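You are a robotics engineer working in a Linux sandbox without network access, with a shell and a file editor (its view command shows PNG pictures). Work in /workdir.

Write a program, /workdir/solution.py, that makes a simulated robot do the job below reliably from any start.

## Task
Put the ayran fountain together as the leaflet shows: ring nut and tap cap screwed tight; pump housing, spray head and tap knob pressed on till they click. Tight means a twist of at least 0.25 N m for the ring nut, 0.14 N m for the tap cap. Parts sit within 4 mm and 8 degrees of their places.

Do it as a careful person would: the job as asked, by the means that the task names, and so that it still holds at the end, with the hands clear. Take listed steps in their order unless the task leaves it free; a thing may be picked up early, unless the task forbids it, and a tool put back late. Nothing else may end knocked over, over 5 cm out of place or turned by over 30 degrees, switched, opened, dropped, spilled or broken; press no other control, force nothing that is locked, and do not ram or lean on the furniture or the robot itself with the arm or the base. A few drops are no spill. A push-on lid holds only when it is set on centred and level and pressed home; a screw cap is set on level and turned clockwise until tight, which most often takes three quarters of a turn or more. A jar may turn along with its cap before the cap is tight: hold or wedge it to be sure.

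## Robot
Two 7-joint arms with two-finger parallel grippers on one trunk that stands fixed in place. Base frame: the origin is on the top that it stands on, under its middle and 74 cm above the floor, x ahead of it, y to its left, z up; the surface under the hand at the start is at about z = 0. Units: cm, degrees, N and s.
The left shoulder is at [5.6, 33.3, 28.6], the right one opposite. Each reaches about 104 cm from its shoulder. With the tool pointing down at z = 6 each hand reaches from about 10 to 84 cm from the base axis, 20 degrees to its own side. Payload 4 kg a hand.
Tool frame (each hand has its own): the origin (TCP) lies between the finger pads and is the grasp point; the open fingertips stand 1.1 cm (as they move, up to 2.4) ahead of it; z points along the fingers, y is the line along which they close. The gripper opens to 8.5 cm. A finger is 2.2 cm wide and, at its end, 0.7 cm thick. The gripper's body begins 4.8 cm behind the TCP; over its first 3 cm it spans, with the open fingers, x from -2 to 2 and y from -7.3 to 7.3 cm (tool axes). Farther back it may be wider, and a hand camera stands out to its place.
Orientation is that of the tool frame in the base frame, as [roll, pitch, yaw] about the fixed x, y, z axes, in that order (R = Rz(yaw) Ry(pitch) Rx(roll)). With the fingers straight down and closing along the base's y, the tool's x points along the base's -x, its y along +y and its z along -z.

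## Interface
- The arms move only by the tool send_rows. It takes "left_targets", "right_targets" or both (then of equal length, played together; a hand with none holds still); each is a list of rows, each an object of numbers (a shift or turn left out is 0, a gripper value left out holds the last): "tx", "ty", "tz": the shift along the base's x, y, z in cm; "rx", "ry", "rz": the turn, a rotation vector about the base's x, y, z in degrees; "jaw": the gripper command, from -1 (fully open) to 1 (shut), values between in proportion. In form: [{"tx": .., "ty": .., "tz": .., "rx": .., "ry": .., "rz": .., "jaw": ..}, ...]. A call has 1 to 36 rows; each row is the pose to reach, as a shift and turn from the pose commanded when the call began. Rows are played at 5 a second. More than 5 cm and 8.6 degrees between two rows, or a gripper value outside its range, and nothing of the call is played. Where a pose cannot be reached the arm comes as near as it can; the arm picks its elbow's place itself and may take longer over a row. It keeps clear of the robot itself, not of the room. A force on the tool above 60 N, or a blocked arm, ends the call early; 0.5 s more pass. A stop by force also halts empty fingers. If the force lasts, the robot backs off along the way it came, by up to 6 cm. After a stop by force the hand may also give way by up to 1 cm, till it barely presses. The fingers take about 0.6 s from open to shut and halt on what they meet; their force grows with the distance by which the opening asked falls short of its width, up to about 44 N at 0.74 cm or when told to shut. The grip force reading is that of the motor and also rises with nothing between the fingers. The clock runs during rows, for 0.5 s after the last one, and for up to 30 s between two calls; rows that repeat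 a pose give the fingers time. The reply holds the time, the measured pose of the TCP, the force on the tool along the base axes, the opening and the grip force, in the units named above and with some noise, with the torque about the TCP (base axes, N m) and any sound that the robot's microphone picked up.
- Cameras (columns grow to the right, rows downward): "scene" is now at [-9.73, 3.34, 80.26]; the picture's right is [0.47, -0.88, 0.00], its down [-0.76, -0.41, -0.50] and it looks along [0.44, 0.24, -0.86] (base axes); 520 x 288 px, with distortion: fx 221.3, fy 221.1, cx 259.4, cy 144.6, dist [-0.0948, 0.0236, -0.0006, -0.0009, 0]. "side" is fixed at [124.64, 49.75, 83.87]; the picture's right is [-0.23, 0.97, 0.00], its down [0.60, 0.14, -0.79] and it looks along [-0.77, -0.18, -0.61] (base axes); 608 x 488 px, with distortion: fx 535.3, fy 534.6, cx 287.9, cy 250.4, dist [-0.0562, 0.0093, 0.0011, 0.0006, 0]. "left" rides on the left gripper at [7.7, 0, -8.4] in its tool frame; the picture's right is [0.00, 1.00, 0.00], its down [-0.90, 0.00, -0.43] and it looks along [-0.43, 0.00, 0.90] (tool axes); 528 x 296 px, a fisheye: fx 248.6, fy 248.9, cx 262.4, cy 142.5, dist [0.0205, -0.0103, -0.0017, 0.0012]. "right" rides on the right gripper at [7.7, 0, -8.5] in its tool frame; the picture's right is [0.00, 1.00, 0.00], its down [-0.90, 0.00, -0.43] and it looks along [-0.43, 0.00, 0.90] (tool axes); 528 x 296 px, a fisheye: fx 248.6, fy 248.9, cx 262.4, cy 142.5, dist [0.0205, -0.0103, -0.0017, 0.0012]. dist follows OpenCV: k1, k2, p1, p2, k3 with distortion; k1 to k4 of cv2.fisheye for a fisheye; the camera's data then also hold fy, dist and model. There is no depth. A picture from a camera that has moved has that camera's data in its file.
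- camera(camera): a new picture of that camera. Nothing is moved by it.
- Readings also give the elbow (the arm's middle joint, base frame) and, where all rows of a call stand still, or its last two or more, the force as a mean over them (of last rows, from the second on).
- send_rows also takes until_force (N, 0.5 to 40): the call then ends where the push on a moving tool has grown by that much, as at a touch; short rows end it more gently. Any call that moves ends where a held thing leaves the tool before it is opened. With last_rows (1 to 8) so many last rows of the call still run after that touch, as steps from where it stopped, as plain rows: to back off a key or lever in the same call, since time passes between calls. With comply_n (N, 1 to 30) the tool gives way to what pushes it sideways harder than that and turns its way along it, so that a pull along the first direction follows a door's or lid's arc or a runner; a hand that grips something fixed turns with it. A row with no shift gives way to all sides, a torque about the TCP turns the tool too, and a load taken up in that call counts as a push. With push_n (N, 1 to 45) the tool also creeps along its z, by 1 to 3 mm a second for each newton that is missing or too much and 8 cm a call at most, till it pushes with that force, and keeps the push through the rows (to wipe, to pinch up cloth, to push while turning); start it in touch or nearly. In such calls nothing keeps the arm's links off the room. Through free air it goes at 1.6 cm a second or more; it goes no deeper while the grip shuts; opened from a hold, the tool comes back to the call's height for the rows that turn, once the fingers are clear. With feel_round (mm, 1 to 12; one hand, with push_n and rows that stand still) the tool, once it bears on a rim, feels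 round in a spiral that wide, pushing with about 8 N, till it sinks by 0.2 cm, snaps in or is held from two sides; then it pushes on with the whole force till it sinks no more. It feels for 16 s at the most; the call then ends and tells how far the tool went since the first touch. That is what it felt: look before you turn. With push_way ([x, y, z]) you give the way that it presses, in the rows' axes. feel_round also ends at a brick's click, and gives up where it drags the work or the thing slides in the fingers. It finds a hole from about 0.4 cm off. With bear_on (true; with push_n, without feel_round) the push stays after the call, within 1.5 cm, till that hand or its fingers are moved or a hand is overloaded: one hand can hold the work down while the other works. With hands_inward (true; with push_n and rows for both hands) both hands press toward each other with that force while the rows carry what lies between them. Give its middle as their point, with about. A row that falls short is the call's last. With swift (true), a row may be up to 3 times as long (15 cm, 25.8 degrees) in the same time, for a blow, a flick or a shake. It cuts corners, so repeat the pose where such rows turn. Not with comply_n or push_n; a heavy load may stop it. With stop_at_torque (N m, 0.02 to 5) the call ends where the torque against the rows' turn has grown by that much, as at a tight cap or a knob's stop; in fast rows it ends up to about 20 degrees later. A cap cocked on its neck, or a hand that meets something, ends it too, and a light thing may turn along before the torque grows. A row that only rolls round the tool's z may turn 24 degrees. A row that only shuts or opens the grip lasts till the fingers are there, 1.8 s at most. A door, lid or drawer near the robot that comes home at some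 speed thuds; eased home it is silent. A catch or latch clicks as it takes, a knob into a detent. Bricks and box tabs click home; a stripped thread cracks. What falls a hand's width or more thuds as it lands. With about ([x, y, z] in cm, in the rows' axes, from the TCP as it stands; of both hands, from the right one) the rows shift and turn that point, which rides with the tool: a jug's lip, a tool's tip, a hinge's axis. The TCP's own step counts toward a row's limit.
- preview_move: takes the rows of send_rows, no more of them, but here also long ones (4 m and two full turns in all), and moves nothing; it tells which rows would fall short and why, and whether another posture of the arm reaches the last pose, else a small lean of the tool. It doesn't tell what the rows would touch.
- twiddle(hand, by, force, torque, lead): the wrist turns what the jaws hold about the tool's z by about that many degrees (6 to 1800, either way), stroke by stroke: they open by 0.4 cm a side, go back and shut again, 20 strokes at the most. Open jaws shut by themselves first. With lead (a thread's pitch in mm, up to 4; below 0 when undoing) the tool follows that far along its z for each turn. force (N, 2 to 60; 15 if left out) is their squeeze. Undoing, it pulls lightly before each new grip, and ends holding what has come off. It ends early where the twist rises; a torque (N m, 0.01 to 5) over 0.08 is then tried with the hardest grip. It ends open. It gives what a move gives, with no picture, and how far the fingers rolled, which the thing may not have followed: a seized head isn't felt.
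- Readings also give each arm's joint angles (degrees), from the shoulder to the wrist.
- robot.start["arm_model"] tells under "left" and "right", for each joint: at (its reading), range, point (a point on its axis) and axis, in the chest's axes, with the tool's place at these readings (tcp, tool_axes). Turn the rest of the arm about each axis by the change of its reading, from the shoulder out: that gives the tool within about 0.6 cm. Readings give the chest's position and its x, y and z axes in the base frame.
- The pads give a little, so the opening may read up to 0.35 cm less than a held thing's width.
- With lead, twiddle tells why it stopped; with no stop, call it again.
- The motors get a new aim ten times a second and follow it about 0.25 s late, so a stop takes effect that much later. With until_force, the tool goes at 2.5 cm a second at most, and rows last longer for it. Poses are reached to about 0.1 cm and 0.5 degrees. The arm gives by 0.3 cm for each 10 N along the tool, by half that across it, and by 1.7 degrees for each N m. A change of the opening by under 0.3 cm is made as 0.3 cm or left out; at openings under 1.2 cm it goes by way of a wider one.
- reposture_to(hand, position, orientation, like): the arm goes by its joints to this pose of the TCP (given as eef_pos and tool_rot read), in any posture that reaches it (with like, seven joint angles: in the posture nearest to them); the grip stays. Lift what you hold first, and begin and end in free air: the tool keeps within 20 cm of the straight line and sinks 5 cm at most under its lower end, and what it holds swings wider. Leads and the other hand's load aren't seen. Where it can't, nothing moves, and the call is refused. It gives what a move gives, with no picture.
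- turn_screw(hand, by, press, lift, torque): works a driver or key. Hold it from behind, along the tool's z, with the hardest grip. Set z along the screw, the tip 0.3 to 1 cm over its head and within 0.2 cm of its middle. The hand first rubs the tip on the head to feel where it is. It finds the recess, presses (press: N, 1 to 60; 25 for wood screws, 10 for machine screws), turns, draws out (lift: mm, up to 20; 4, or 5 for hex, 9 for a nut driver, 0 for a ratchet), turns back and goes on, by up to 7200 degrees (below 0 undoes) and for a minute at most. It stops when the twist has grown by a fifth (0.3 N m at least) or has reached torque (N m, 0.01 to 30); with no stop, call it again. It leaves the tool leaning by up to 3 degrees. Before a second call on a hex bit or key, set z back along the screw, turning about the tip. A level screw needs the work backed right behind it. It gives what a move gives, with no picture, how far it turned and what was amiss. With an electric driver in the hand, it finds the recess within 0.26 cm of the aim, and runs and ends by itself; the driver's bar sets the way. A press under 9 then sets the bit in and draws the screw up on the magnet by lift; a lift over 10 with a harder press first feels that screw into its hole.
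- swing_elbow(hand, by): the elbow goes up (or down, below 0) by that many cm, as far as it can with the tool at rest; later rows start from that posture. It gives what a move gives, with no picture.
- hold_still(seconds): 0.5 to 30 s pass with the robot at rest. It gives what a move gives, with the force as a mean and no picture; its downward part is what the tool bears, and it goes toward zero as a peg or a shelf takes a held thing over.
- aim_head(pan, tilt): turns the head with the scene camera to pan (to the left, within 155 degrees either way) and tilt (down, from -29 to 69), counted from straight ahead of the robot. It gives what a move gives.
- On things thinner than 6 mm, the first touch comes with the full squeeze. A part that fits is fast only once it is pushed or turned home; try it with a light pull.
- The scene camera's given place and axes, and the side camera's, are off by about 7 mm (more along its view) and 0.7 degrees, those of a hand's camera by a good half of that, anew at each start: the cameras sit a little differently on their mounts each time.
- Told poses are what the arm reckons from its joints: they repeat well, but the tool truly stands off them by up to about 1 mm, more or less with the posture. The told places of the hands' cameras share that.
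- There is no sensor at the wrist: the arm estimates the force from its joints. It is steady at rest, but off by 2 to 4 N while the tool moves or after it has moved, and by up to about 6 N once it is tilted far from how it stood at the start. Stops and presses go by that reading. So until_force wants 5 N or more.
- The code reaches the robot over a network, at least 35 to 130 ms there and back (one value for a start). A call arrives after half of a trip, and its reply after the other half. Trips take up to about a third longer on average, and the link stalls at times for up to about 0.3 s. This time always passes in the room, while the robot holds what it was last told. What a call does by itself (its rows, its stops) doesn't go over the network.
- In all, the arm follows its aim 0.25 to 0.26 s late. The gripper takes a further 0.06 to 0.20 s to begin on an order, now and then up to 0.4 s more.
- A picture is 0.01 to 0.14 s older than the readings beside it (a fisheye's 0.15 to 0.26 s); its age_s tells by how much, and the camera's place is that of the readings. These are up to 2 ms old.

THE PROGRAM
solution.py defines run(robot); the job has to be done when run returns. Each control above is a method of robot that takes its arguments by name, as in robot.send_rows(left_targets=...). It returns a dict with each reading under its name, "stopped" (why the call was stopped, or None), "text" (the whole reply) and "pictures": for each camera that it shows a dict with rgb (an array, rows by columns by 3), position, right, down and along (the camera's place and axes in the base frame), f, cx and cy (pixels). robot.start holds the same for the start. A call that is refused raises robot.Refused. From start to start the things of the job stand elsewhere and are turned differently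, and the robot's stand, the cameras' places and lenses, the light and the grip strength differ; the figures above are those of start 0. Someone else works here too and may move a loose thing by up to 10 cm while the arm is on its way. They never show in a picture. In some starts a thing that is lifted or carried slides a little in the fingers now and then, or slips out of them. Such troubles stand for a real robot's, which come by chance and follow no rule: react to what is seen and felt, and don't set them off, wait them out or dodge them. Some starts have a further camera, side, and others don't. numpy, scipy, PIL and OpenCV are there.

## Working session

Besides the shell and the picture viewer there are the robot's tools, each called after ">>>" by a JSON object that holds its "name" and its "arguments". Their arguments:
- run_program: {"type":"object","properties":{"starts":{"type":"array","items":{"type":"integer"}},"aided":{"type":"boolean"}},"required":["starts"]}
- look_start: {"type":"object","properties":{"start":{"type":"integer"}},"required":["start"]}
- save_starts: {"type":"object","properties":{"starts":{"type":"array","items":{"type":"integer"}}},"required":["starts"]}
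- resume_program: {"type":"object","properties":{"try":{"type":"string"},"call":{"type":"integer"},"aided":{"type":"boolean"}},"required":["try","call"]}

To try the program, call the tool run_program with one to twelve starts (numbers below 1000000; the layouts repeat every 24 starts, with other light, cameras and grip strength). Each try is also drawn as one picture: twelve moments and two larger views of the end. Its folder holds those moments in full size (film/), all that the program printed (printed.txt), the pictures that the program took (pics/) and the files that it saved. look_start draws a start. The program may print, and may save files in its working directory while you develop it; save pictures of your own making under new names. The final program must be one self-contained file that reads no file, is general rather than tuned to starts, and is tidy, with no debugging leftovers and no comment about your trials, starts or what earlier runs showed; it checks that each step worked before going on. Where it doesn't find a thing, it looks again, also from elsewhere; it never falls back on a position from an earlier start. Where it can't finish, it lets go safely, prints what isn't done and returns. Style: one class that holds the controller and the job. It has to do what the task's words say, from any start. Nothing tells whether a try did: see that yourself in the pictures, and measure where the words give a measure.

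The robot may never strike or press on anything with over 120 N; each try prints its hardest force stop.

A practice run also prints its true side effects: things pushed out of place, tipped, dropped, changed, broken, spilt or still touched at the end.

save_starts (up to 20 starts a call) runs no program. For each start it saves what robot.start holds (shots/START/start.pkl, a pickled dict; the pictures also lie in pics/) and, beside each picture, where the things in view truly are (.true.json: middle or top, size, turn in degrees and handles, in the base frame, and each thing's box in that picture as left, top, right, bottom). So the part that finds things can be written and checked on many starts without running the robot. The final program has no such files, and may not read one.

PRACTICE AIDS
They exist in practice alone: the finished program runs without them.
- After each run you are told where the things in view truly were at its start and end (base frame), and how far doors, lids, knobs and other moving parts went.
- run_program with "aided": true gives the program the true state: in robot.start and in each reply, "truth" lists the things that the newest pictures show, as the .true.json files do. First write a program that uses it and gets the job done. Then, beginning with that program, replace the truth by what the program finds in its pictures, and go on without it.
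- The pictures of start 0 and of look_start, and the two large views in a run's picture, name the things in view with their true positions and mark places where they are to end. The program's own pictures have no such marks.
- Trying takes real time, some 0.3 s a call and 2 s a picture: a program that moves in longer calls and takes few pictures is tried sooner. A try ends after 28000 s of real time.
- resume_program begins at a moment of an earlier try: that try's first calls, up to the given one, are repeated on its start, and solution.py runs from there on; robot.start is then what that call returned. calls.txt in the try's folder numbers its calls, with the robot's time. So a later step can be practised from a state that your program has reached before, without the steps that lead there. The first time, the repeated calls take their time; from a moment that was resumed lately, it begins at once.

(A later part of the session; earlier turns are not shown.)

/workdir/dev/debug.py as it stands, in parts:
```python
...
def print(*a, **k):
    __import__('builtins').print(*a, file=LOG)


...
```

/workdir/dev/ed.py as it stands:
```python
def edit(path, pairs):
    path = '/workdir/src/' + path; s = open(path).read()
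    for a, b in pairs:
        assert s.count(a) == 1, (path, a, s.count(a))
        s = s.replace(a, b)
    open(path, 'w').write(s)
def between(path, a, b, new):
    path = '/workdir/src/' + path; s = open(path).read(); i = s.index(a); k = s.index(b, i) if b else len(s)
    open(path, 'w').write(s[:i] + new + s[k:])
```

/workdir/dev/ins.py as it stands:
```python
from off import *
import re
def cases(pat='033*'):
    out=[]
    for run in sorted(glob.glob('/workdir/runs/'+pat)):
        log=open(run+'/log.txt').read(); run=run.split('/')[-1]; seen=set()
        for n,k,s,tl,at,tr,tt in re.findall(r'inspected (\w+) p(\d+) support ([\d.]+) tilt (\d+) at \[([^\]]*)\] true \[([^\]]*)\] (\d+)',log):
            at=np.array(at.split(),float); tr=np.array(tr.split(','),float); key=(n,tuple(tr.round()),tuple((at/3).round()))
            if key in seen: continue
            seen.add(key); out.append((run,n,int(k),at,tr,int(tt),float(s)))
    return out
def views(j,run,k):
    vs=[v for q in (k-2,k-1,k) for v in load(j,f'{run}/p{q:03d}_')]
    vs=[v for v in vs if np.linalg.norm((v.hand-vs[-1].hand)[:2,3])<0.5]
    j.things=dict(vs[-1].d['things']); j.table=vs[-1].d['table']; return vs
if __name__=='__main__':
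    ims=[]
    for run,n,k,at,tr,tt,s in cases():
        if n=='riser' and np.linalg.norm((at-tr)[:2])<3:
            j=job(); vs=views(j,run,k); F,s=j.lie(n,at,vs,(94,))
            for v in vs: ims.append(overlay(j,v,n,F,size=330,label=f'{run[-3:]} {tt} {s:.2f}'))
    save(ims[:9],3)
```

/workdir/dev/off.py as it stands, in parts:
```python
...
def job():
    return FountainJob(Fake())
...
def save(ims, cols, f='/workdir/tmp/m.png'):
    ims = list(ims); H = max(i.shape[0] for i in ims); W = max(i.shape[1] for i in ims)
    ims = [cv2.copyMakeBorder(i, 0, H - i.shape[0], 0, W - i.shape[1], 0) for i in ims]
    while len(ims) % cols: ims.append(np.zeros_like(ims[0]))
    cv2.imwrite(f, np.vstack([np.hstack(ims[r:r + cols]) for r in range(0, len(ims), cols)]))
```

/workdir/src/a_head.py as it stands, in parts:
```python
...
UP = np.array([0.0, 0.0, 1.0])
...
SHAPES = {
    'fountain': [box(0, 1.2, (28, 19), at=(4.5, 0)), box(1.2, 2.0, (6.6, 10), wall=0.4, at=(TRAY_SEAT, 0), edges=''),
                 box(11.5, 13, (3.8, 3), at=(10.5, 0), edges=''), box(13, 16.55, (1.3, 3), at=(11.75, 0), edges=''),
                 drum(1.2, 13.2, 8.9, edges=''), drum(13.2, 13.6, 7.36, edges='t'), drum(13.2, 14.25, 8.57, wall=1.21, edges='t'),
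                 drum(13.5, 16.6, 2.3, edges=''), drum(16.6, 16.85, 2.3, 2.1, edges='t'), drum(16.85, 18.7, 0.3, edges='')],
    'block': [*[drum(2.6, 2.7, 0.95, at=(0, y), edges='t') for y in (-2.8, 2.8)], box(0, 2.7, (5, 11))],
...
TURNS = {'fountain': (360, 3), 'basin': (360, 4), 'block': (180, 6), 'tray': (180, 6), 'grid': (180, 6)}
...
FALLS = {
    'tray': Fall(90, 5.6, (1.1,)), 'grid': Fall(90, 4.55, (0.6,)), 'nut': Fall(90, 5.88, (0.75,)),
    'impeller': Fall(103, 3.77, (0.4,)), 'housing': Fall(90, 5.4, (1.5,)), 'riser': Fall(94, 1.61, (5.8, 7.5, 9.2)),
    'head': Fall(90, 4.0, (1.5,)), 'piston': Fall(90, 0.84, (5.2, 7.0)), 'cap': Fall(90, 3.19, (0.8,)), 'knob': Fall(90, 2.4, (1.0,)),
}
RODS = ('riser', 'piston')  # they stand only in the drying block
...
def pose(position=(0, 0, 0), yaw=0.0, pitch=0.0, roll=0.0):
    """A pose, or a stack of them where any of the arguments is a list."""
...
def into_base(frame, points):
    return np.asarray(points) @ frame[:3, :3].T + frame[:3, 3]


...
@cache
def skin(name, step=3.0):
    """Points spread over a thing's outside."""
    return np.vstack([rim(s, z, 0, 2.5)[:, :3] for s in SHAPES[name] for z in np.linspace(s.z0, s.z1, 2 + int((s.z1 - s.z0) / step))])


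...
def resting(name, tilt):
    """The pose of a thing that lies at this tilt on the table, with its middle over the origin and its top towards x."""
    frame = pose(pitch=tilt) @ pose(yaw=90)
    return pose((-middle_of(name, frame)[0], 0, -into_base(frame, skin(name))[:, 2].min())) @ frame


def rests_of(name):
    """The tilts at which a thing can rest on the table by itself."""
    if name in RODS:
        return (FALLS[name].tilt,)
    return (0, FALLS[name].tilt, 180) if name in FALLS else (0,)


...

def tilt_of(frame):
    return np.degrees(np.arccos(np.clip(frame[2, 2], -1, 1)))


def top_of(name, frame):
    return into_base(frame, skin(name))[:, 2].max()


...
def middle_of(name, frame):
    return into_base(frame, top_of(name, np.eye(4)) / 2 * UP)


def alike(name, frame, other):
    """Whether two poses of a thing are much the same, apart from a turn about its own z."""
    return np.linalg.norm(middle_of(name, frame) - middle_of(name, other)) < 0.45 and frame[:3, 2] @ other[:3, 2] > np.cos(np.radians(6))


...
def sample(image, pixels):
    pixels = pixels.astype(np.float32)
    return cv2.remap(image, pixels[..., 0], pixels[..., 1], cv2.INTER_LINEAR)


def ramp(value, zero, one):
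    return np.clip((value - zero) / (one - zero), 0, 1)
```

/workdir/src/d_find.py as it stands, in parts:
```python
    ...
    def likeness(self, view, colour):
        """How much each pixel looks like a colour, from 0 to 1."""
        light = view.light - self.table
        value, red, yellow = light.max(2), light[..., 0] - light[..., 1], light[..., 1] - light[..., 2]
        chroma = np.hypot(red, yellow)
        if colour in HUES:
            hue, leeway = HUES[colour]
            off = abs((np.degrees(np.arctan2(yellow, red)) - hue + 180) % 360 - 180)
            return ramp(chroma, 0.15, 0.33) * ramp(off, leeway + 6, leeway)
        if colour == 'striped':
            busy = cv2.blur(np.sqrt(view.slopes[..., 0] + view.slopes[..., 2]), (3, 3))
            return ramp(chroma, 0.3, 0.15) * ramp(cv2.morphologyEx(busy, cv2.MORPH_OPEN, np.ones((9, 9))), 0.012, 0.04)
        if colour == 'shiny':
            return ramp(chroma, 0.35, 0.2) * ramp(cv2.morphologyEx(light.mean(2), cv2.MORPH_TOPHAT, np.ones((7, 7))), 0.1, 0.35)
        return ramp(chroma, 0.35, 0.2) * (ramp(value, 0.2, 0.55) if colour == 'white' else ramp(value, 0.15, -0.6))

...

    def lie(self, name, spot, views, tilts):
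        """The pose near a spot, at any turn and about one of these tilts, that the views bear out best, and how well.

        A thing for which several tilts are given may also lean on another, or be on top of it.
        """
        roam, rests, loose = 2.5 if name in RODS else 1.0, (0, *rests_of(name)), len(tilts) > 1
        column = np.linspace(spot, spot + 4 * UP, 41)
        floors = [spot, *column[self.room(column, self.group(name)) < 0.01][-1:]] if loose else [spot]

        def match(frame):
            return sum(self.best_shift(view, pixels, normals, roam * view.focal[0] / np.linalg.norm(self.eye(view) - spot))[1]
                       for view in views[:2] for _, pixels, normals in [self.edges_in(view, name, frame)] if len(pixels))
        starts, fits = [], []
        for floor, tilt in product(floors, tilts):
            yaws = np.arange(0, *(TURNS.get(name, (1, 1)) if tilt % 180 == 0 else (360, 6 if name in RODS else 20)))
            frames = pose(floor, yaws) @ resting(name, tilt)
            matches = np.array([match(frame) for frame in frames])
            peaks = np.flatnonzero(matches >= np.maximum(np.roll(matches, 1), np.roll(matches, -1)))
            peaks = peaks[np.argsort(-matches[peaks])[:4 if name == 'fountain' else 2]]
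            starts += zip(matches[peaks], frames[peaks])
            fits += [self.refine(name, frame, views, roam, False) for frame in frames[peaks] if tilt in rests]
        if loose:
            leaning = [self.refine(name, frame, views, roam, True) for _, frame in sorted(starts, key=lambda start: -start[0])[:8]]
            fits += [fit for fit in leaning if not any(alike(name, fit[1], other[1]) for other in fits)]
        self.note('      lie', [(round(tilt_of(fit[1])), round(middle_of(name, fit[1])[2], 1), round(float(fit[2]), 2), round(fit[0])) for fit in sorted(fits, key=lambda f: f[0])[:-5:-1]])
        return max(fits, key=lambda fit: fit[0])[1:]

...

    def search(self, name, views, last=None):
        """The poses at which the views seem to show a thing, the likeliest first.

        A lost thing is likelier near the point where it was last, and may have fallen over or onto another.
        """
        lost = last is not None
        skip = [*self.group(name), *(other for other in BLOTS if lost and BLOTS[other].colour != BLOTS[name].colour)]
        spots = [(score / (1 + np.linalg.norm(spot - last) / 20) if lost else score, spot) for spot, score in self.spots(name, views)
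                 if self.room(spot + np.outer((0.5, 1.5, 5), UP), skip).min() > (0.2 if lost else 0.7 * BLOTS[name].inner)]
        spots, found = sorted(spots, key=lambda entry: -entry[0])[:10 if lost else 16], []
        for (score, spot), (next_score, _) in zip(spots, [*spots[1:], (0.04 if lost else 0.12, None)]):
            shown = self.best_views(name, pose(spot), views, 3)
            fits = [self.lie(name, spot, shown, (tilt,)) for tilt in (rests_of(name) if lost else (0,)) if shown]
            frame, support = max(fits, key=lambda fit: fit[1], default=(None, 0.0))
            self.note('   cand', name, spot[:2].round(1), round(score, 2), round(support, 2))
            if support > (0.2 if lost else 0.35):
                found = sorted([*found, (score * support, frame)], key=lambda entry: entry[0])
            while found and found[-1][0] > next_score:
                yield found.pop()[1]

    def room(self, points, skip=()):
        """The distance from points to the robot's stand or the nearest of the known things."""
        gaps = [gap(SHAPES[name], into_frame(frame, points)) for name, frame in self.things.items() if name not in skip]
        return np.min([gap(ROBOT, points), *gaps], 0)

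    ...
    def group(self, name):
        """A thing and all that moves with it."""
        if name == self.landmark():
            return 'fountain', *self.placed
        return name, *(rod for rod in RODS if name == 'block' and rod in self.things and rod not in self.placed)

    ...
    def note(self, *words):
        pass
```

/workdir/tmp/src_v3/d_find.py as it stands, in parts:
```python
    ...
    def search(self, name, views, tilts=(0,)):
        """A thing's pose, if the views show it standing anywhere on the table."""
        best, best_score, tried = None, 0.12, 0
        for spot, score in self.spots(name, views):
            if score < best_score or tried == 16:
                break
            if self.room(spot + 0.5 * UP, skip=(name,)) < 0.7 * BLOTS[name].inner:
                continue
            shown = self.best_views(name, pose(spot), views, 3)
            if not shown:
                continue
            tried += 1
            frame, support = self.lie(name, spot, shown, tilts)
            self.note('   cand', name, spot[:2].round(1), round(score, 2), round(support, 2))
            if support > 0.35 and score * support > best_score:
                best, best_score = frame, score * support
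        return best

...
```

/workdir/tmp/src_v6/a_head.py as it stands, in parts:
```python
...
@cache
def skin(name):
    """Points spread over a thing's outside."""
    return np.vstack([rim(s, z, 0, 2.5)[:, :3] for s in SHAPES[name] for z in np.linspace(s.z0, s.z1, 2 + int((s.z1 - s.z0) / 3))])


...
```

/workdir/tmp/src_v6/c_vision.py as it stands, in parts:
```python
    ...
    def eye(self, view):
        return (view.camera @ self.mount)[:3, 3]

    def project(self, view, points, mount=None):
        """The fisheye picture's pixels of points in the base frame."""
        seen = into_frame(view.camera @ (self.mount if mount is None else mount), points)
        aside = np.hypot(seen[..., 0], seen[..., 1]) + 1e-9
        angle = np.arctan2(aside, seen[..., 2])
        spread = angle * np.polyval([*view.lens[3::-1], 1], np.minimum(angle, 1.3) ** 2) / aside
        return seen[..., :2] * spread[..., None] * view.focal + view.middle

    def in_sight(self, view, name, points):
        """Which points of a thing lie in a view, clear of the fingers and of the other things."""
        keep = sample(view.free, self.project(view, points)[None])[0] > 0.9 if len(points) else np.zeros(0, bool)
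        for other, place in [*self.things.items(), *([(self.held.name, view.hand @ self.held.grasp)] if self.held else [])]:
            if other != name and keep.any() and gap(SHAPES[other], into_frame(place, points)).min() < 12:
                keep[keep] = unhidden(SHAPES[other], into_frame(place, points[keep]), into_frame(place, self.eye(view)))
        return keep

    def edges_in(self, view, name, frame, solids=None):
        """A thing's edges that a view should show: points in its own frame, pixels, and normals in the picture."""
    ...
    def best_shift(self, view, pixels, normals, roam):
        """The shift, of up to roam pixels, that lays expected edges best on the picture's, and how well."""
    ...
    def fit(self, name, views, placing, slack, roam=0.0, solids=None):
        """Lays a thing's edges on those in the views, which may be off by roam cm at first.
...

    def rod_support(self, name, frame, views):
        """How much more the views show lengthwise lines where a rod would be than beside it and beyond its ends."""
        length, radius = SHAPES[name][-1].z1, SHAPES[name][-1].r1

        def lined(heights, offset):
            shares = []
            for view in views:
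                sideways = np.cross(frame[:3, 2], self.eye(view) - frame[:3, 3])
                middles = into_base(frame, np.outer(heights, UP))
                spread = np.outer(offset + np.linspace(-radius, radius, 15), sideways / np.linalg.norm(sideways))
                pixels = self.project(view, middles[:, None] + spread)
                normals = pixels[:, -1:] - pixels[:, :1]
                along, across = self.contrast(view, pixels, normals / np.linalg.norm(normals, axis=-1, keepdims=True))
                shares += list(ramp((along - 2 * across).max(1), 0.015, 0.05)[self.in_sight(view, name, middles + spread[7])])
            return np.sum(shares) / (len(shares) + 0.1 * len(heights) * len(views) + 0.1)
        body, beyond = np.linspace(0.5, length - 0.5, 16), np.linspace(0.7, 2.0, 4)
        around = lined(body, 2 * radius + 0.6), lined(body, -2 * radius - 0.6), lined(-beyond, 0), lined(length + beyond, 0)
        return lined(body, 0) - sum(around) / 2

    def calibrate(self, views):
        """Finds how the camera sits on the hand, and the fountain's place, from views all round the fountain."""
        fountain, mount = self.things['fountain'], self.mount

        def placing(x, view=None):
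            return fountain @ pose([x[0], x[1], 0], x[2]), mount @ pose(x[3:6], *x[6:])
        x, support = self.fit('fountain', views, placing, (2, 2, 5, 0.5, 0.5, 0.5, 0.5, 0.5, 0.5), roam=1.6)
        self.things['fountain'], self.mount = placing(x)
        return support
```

View /workdir/tmp/m.png

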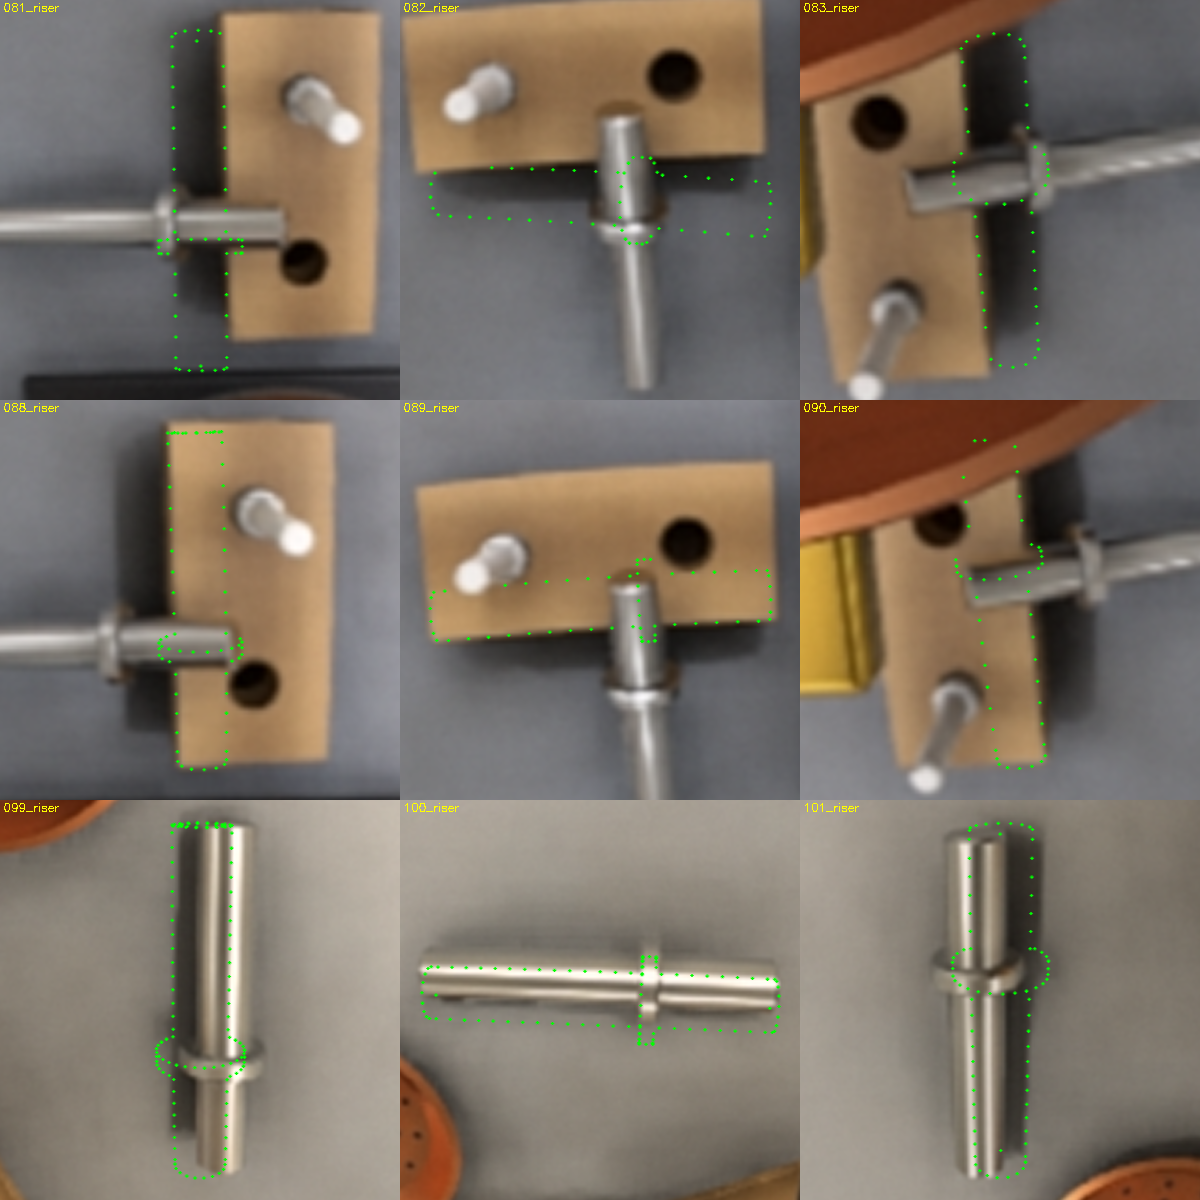

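```bash
cd /workdir/dev && cat > t7.py <<'EOF'
from ins import *
rows=[[],[],[]]
for run,k,i in (('036_start263',83,0),('036_start263',83,2),('034_start262',101,0),('034_start262',101,1),('033_start257',221,1),('033_start255',562,1),('036_start281',91,0),('036_start284',81,0)):
    j=job(); vs=views(j,run,k); v=vs[i]; c=np.array(v.d['truth']['riser tube']['centre'])
    u=j.project(v,c); half=7*v.focal[0]/np.linalg.norm(j.eye(v)-c); sc=85/half
    def crop(im): return cv2.warpAffine(im,np.array([[sc,0,85-u[0]*sc],[0,sc,85-u[1]*sc]]),(170,170))
    light=v.light-j.table; chroma=np.hypot(light[...,0]-light[...,1],light[...,1]-light[...,2]); val=light.mean(2)
    k=int(half/7*2.6)|1
    top=cv2.morphologyEx(val,cv2.MORPH_TOPHAT,cv2.getStructuringElement(cv2.MORPH_ELLIPSE,(k,k)))
    g=lambda m: cv2.cvtColor((255*np.clip(m,0,1)).astype(np.uint8),cv2.COLOR_GRAY2BGR)
    rows[0].append(crop(v.rgb[...,::-1].copy())); rows[1].append(crop(g(ramp(chroma,.35,.2)*ramp(val,0.05,.4)))); rows[2].append(crop(g(ramp(chroma,.35,.2)*ramp(top,.05,.3))))
save(sum(rows,[]),8)
EOF
python t7.py
```

```text
(no output)
```

View /workdir/tmp/m.png

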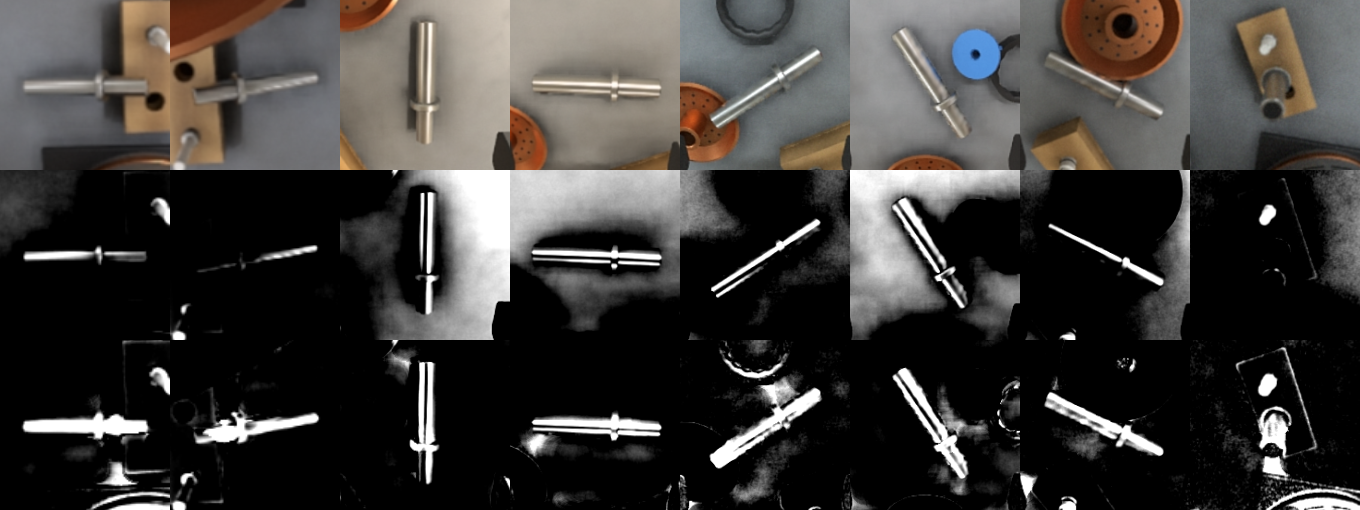

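```bash
cd /workdir/dev && python - <<'EOF'
from ed import *
between('c_vision.py', "    def rod_support(", "    def calibrate(", "")
between('d_find.py', "    def lie(self", "    def search(self", '''    def lie(self, name, spot, views, tilts, loose=False):
        """The pose near a spot, at any turn and one of these tilts, that the views bear out best, and how well.

        With loose the thing may also be on top of another, or lean on it at about such a tilt.
        """
        roam, column = 2.5 if name in RODS else 1.0, np.linspace(spot, spot + 4 * UP, 41)
        floors = [spot, *column[self.room(column, self.group(name)) < 0.01][-1:]] if loose else [spot]

        def match(frame):
            return sum(self.best_shift(view, pixels, normals, roam * view.focal[0] / np.linalg.norm(self.eye(view) - spot))[1]
                       for view in views[:2] for _, pixels, normals in [self.edges_in(view, name, frame)] if len(pixels))
        starts, fits = [], []
        for floor, tilt in product(floors, tilts):
            frames = pose(floor, np.arange(0, *(TURNS.get(name, (1, 1)) if tilt % 180 == 0 else (360, 20)))) @ resting(name, tilt)
            matches = np.array([match(frame) for frame in frames])
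            peaks = np.flatnonzero(matches >= np.maximum(np.roll(matches, 1), np.roll(matches, -1)))
            peaks = peaks[np.argsort(-matches[peaks])[:4 if name == 'fountain' else 2]]
            starts += zip(matches[peaks], frames[peaks])
            fits += [self.refine(name, frame, views, roam, False) for frame in frames[peaks] if tilt in rests_of(name)]
        if loose and name not in RODS:
            leaning = [self.refine(name, frame, views, roam, True) for _, frame in sorted(starts, key=lambda start: -start[0])[:8]]
            fits += [fit for fit in leaning if not any(alike(name, fit[1], other[1]) for other in fits)]
        self.note('      lie', [(round(tilt_of(fit[1])), round(float(middle_of(name, fit[1])[2]), 1), round(float(fit[2]), 2), round(fit[0])) for fit in sorted(fits, key=lambda f: f[0])[:-5:-1]])
        return max(fits, key=lambda fit: fit[0])[1:]

    def refine(self, name, frame, views, roam, leaning):
        """Fits a pose to the views, on its level or leaning any way. Returns the evidence for it, the pose and its support."""
        def moved(x):
            middle = middle_of(name, frame)
            return pose(middle + [x[0], x[1], x[3] if leaning else 0], x[2], *x[4:]) @ pose(-middle) @ frame
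        for shift in (roam + 0.5, 0.5, 0.3)[:2 + leaning]:
            x, support = self.fit(name, views, lambda x, view: (moved(x), self.mount), (2, 2, 10, 1, 10, 10)[:3 + 3 * leaning], shift)
            frame = moved(x)
        points, count = into_base(frame, skin(name)), sum(len(self.edges_in(view, name, frame)[0]) for view in views)
        afloat, sunk = min(self.room(points, self.group(name)).min(), points[:, 2].min()), -points[:, 2].min()
        doubt = 0.03 + 0.4 * max(afloat - 0.3, sunk - 0.2, 0) if leaning else 0
        return (support - doubt - 0.4) * count, frame, support * ramp(count, 0, 70)

    def lay(self, name, spot, views):
        """The pose near a spot in which a rod, flat or leaning, best covers a gleam in the views, and how well it does."""
        length, rest, tilts = top_of(name, np.eye(4)), FALLS[name].tilt, np.arange(50, 131)
        levels = [middle_of(name, resting(name, tilt))[2] for tilt in tilts]
        along, aside = np.mgrid[-0.8:length + 1:0.3, -2:2.1:0.2]
        inside = np.any([(along > s.z0) & (along < s.z1) & (abs(aside) < s.r0 - 0.05) for s in SHAPES[name]], 0)
        near = cv2.dilate(inside.astype(np.uint8), np.ones((7, 7))) > 0
        along, aside, inside = along[near, None] - length / 2, aside[near, None], inside[near]
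        gleams = np.array([self.likeness(view, 'shiny') * view.free for view in views])

        def spread(x, view):  # x: rows of [x, y, yaw, tilt]
            middles, axes = np.c_[x[:, :2], np.interp(x[:, 3], tilts, levels)][:, None], pose(yaw=x[:, 2], pitch=x[:, 3])[:, None, :3, 2]
            across = np.cross(axes, self.eye(view) - middles)
            return middles + along * axes + aside * across / np.linalg.norm(across, axis=-1, keepdims=True)

        def breed(x, seen, steps):
            weights = seen * np.where(inside, 1 / ((seen * inside).sum() + 30), -1 / ((seen * ~inside).sum() + 30))
            for step in steps:
                x[:, 3] = np.where(abs(x[:, 3] - rest) < 3 * step, rest, np.clip(x[:, 3], 50, 130))
                scores = sum(sample(gleam, self.project(view, spread(x, view))) @ weight for view, gleam, weight in zip(views, gleams, weights))
                scores -= 0.02 * (x[:, 3] != rest)
                best = x[np.argsort(-scores)[:10]]
                x = np.vstack([best, np.repeat(best, 25, 0) + self.dice.normal(0, step, (250, 4)) * [1, 1, 8, 10]])
            return scores.max(), x[:1]
        x = self.dice.normal([*spot[:2], 0, rest], [1.5, 1.5, 360, 10], (2500, 4))
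        x = breed(x, np.ones((len(views), len(inside))), (0.8, 0.6, 0.4, 0.3))[1]
        seen = np.array([self.in_sight(view, name, spread(x, view)[0]) for view in views])
        ways = np.array([[1, 1, 1, 1], [1, 1, 1, -1]]) * x + [[0, 0, 0, 0], [0, 0, 180, 180]]
        ways = [breed(np.array([way, [*way[:3], rest]]), seen, (0.4, 0.3, 0.2, 0.15, 0.1, 0.06, 0.04)) for way in ways]
        score, ((x, y, yaw, tilt),) = max(ways, key=lambda way: way[0])
        self.note('      lie', [(round(way[1][0, 3]), round(way[1][0, 2] % 360), round(float(way[0]), 3), 0) for way in ways])
        return pose((x, y, 0), yaw) @ resting(name, round(tilt)), score

''')
edit('d_find.py', [
("""            return ramp(chroma, 0.35, 0.2) * ramp(cv2.morphologyEx(light.mean(2), cv2.MORPH_TOPHAT, np.ones((7, 7))), 0.1, 0.35)
""", """            disc = cv2.getStructuringElement(cv2.MORPH_ELLIPSE, (int(2.8 * view.focal[0] / self.eye(view)[2]) | 1,) * 2)
            return ramp(chroma, 0.35, 0.2) * ramp(cv2.morphologyEx(light.mean(2), cv2.MORPH_TOPHAT, disc), 0.05, 0.3)
"""),
("""            fits = [self.lie(name, spot, shown, (tilt,)) for tilt in (rests_of(name) if lost else (0,)) if shown]
            frame, support = max(fits, key=lambda fit: fit[1], default=(None, 0.0))
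""", """            if not shown:
                frame, support = None, 0.0
            elif name in RODS:
                frame, support = self.lay(name, spot, shown)
            else:
                frame, support = self.lie(name, spot, shown, rests_of(name) if lost else (0,))
"""),
])
between('a_head.py', "def rests_of(name):", "def tilt_of(frame)", '''def rests_of(name):
    """The tilts at which a thing can rest on the table by itself."""
    return (0, FALLS[name].tilt, 180) if name in FALLS else (0,)


''')
edit('a_head.py', [("def skin(name, step=3.0):", "def skin(name):"), ("2 + int((s.z1 - s.z0) / step))", "2 + int((s.z1 - s.z0) / 3))")])
EOF
cat > ins3.py <<'EOF'
from ins import *
from multiprocessing import Pool
def one(c):
    run,n,k,at,tr,tt,s0=c
    j=job(); vs=views(j,run,k); L=[]; j.note=lambda *w: L.append(w[1]); t0=time.time()
    F,s=j.lay(n,at,vs); e=middle_of(n,F)-tr; t1=time.time()-t0; w=L[-1]
    G,g=j.lie(n,at,vs,(0,),True)
    real=np.linalg.norm((at-tr)[:2])<3.5
    return (real,tt>10,s,f"{run[:3]}/{run[-3:]} p{k} {n} {'TRUE '+str(tt) if real else 'false'} got {tilt_of(F):.0f} s {s:.2f} e {e.round(1) if real else ''} {t1:.0f}s flip {w[0][2]-w[1][2]:.3f} | up {g:.2f} z {G[2,3]:.1f} e {np.linalg.norm(middle_of(n,G)-tr):.1f}")
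if __name__=='__main__':
    C=[c for c in cases(sys.argv[1]) if c[1] in RODS and c[3][0]>15 and (c[6]>.3 or np.linalg.norm((c[3]-c[4])[:2])<3)]
    with Pool(2) as p: R=p.map(one,C,1)
    for r in sorted(R)[-40:]: print(r[3])
EOF
timeout 570 python ins3.py '03[3-6]*'
```

```text
multiprocessing.pool.RemoteTraceback: 
"""
Traceback (most recent call last):
  File "/workdir/dev/ins3.py", line 6, in one
    F,s=j.lay(n,at,vs); e=middle_of(n,F)-tr; t1=time.time()-t0; w=L[-1]
        ~~~~~^^^^^^^^^
  File "built", line 640, in lay
  File "built", line 634, in breed
ValueError: operands could not be broadcast together with shapes (50,4) (250,4) 
"""

The above exception was the direct cause of the following exception:

Traceback (most recent call last):
  File "/workdir/dev/ins3.py", line 12, in <module>
    with Pool(2) as p: R=p.map(one,C,1)
                         ~~~~~^^^^^^^^^
ValueError: operands could not be broadcast together with shapes (50,4) (250,4) 
```

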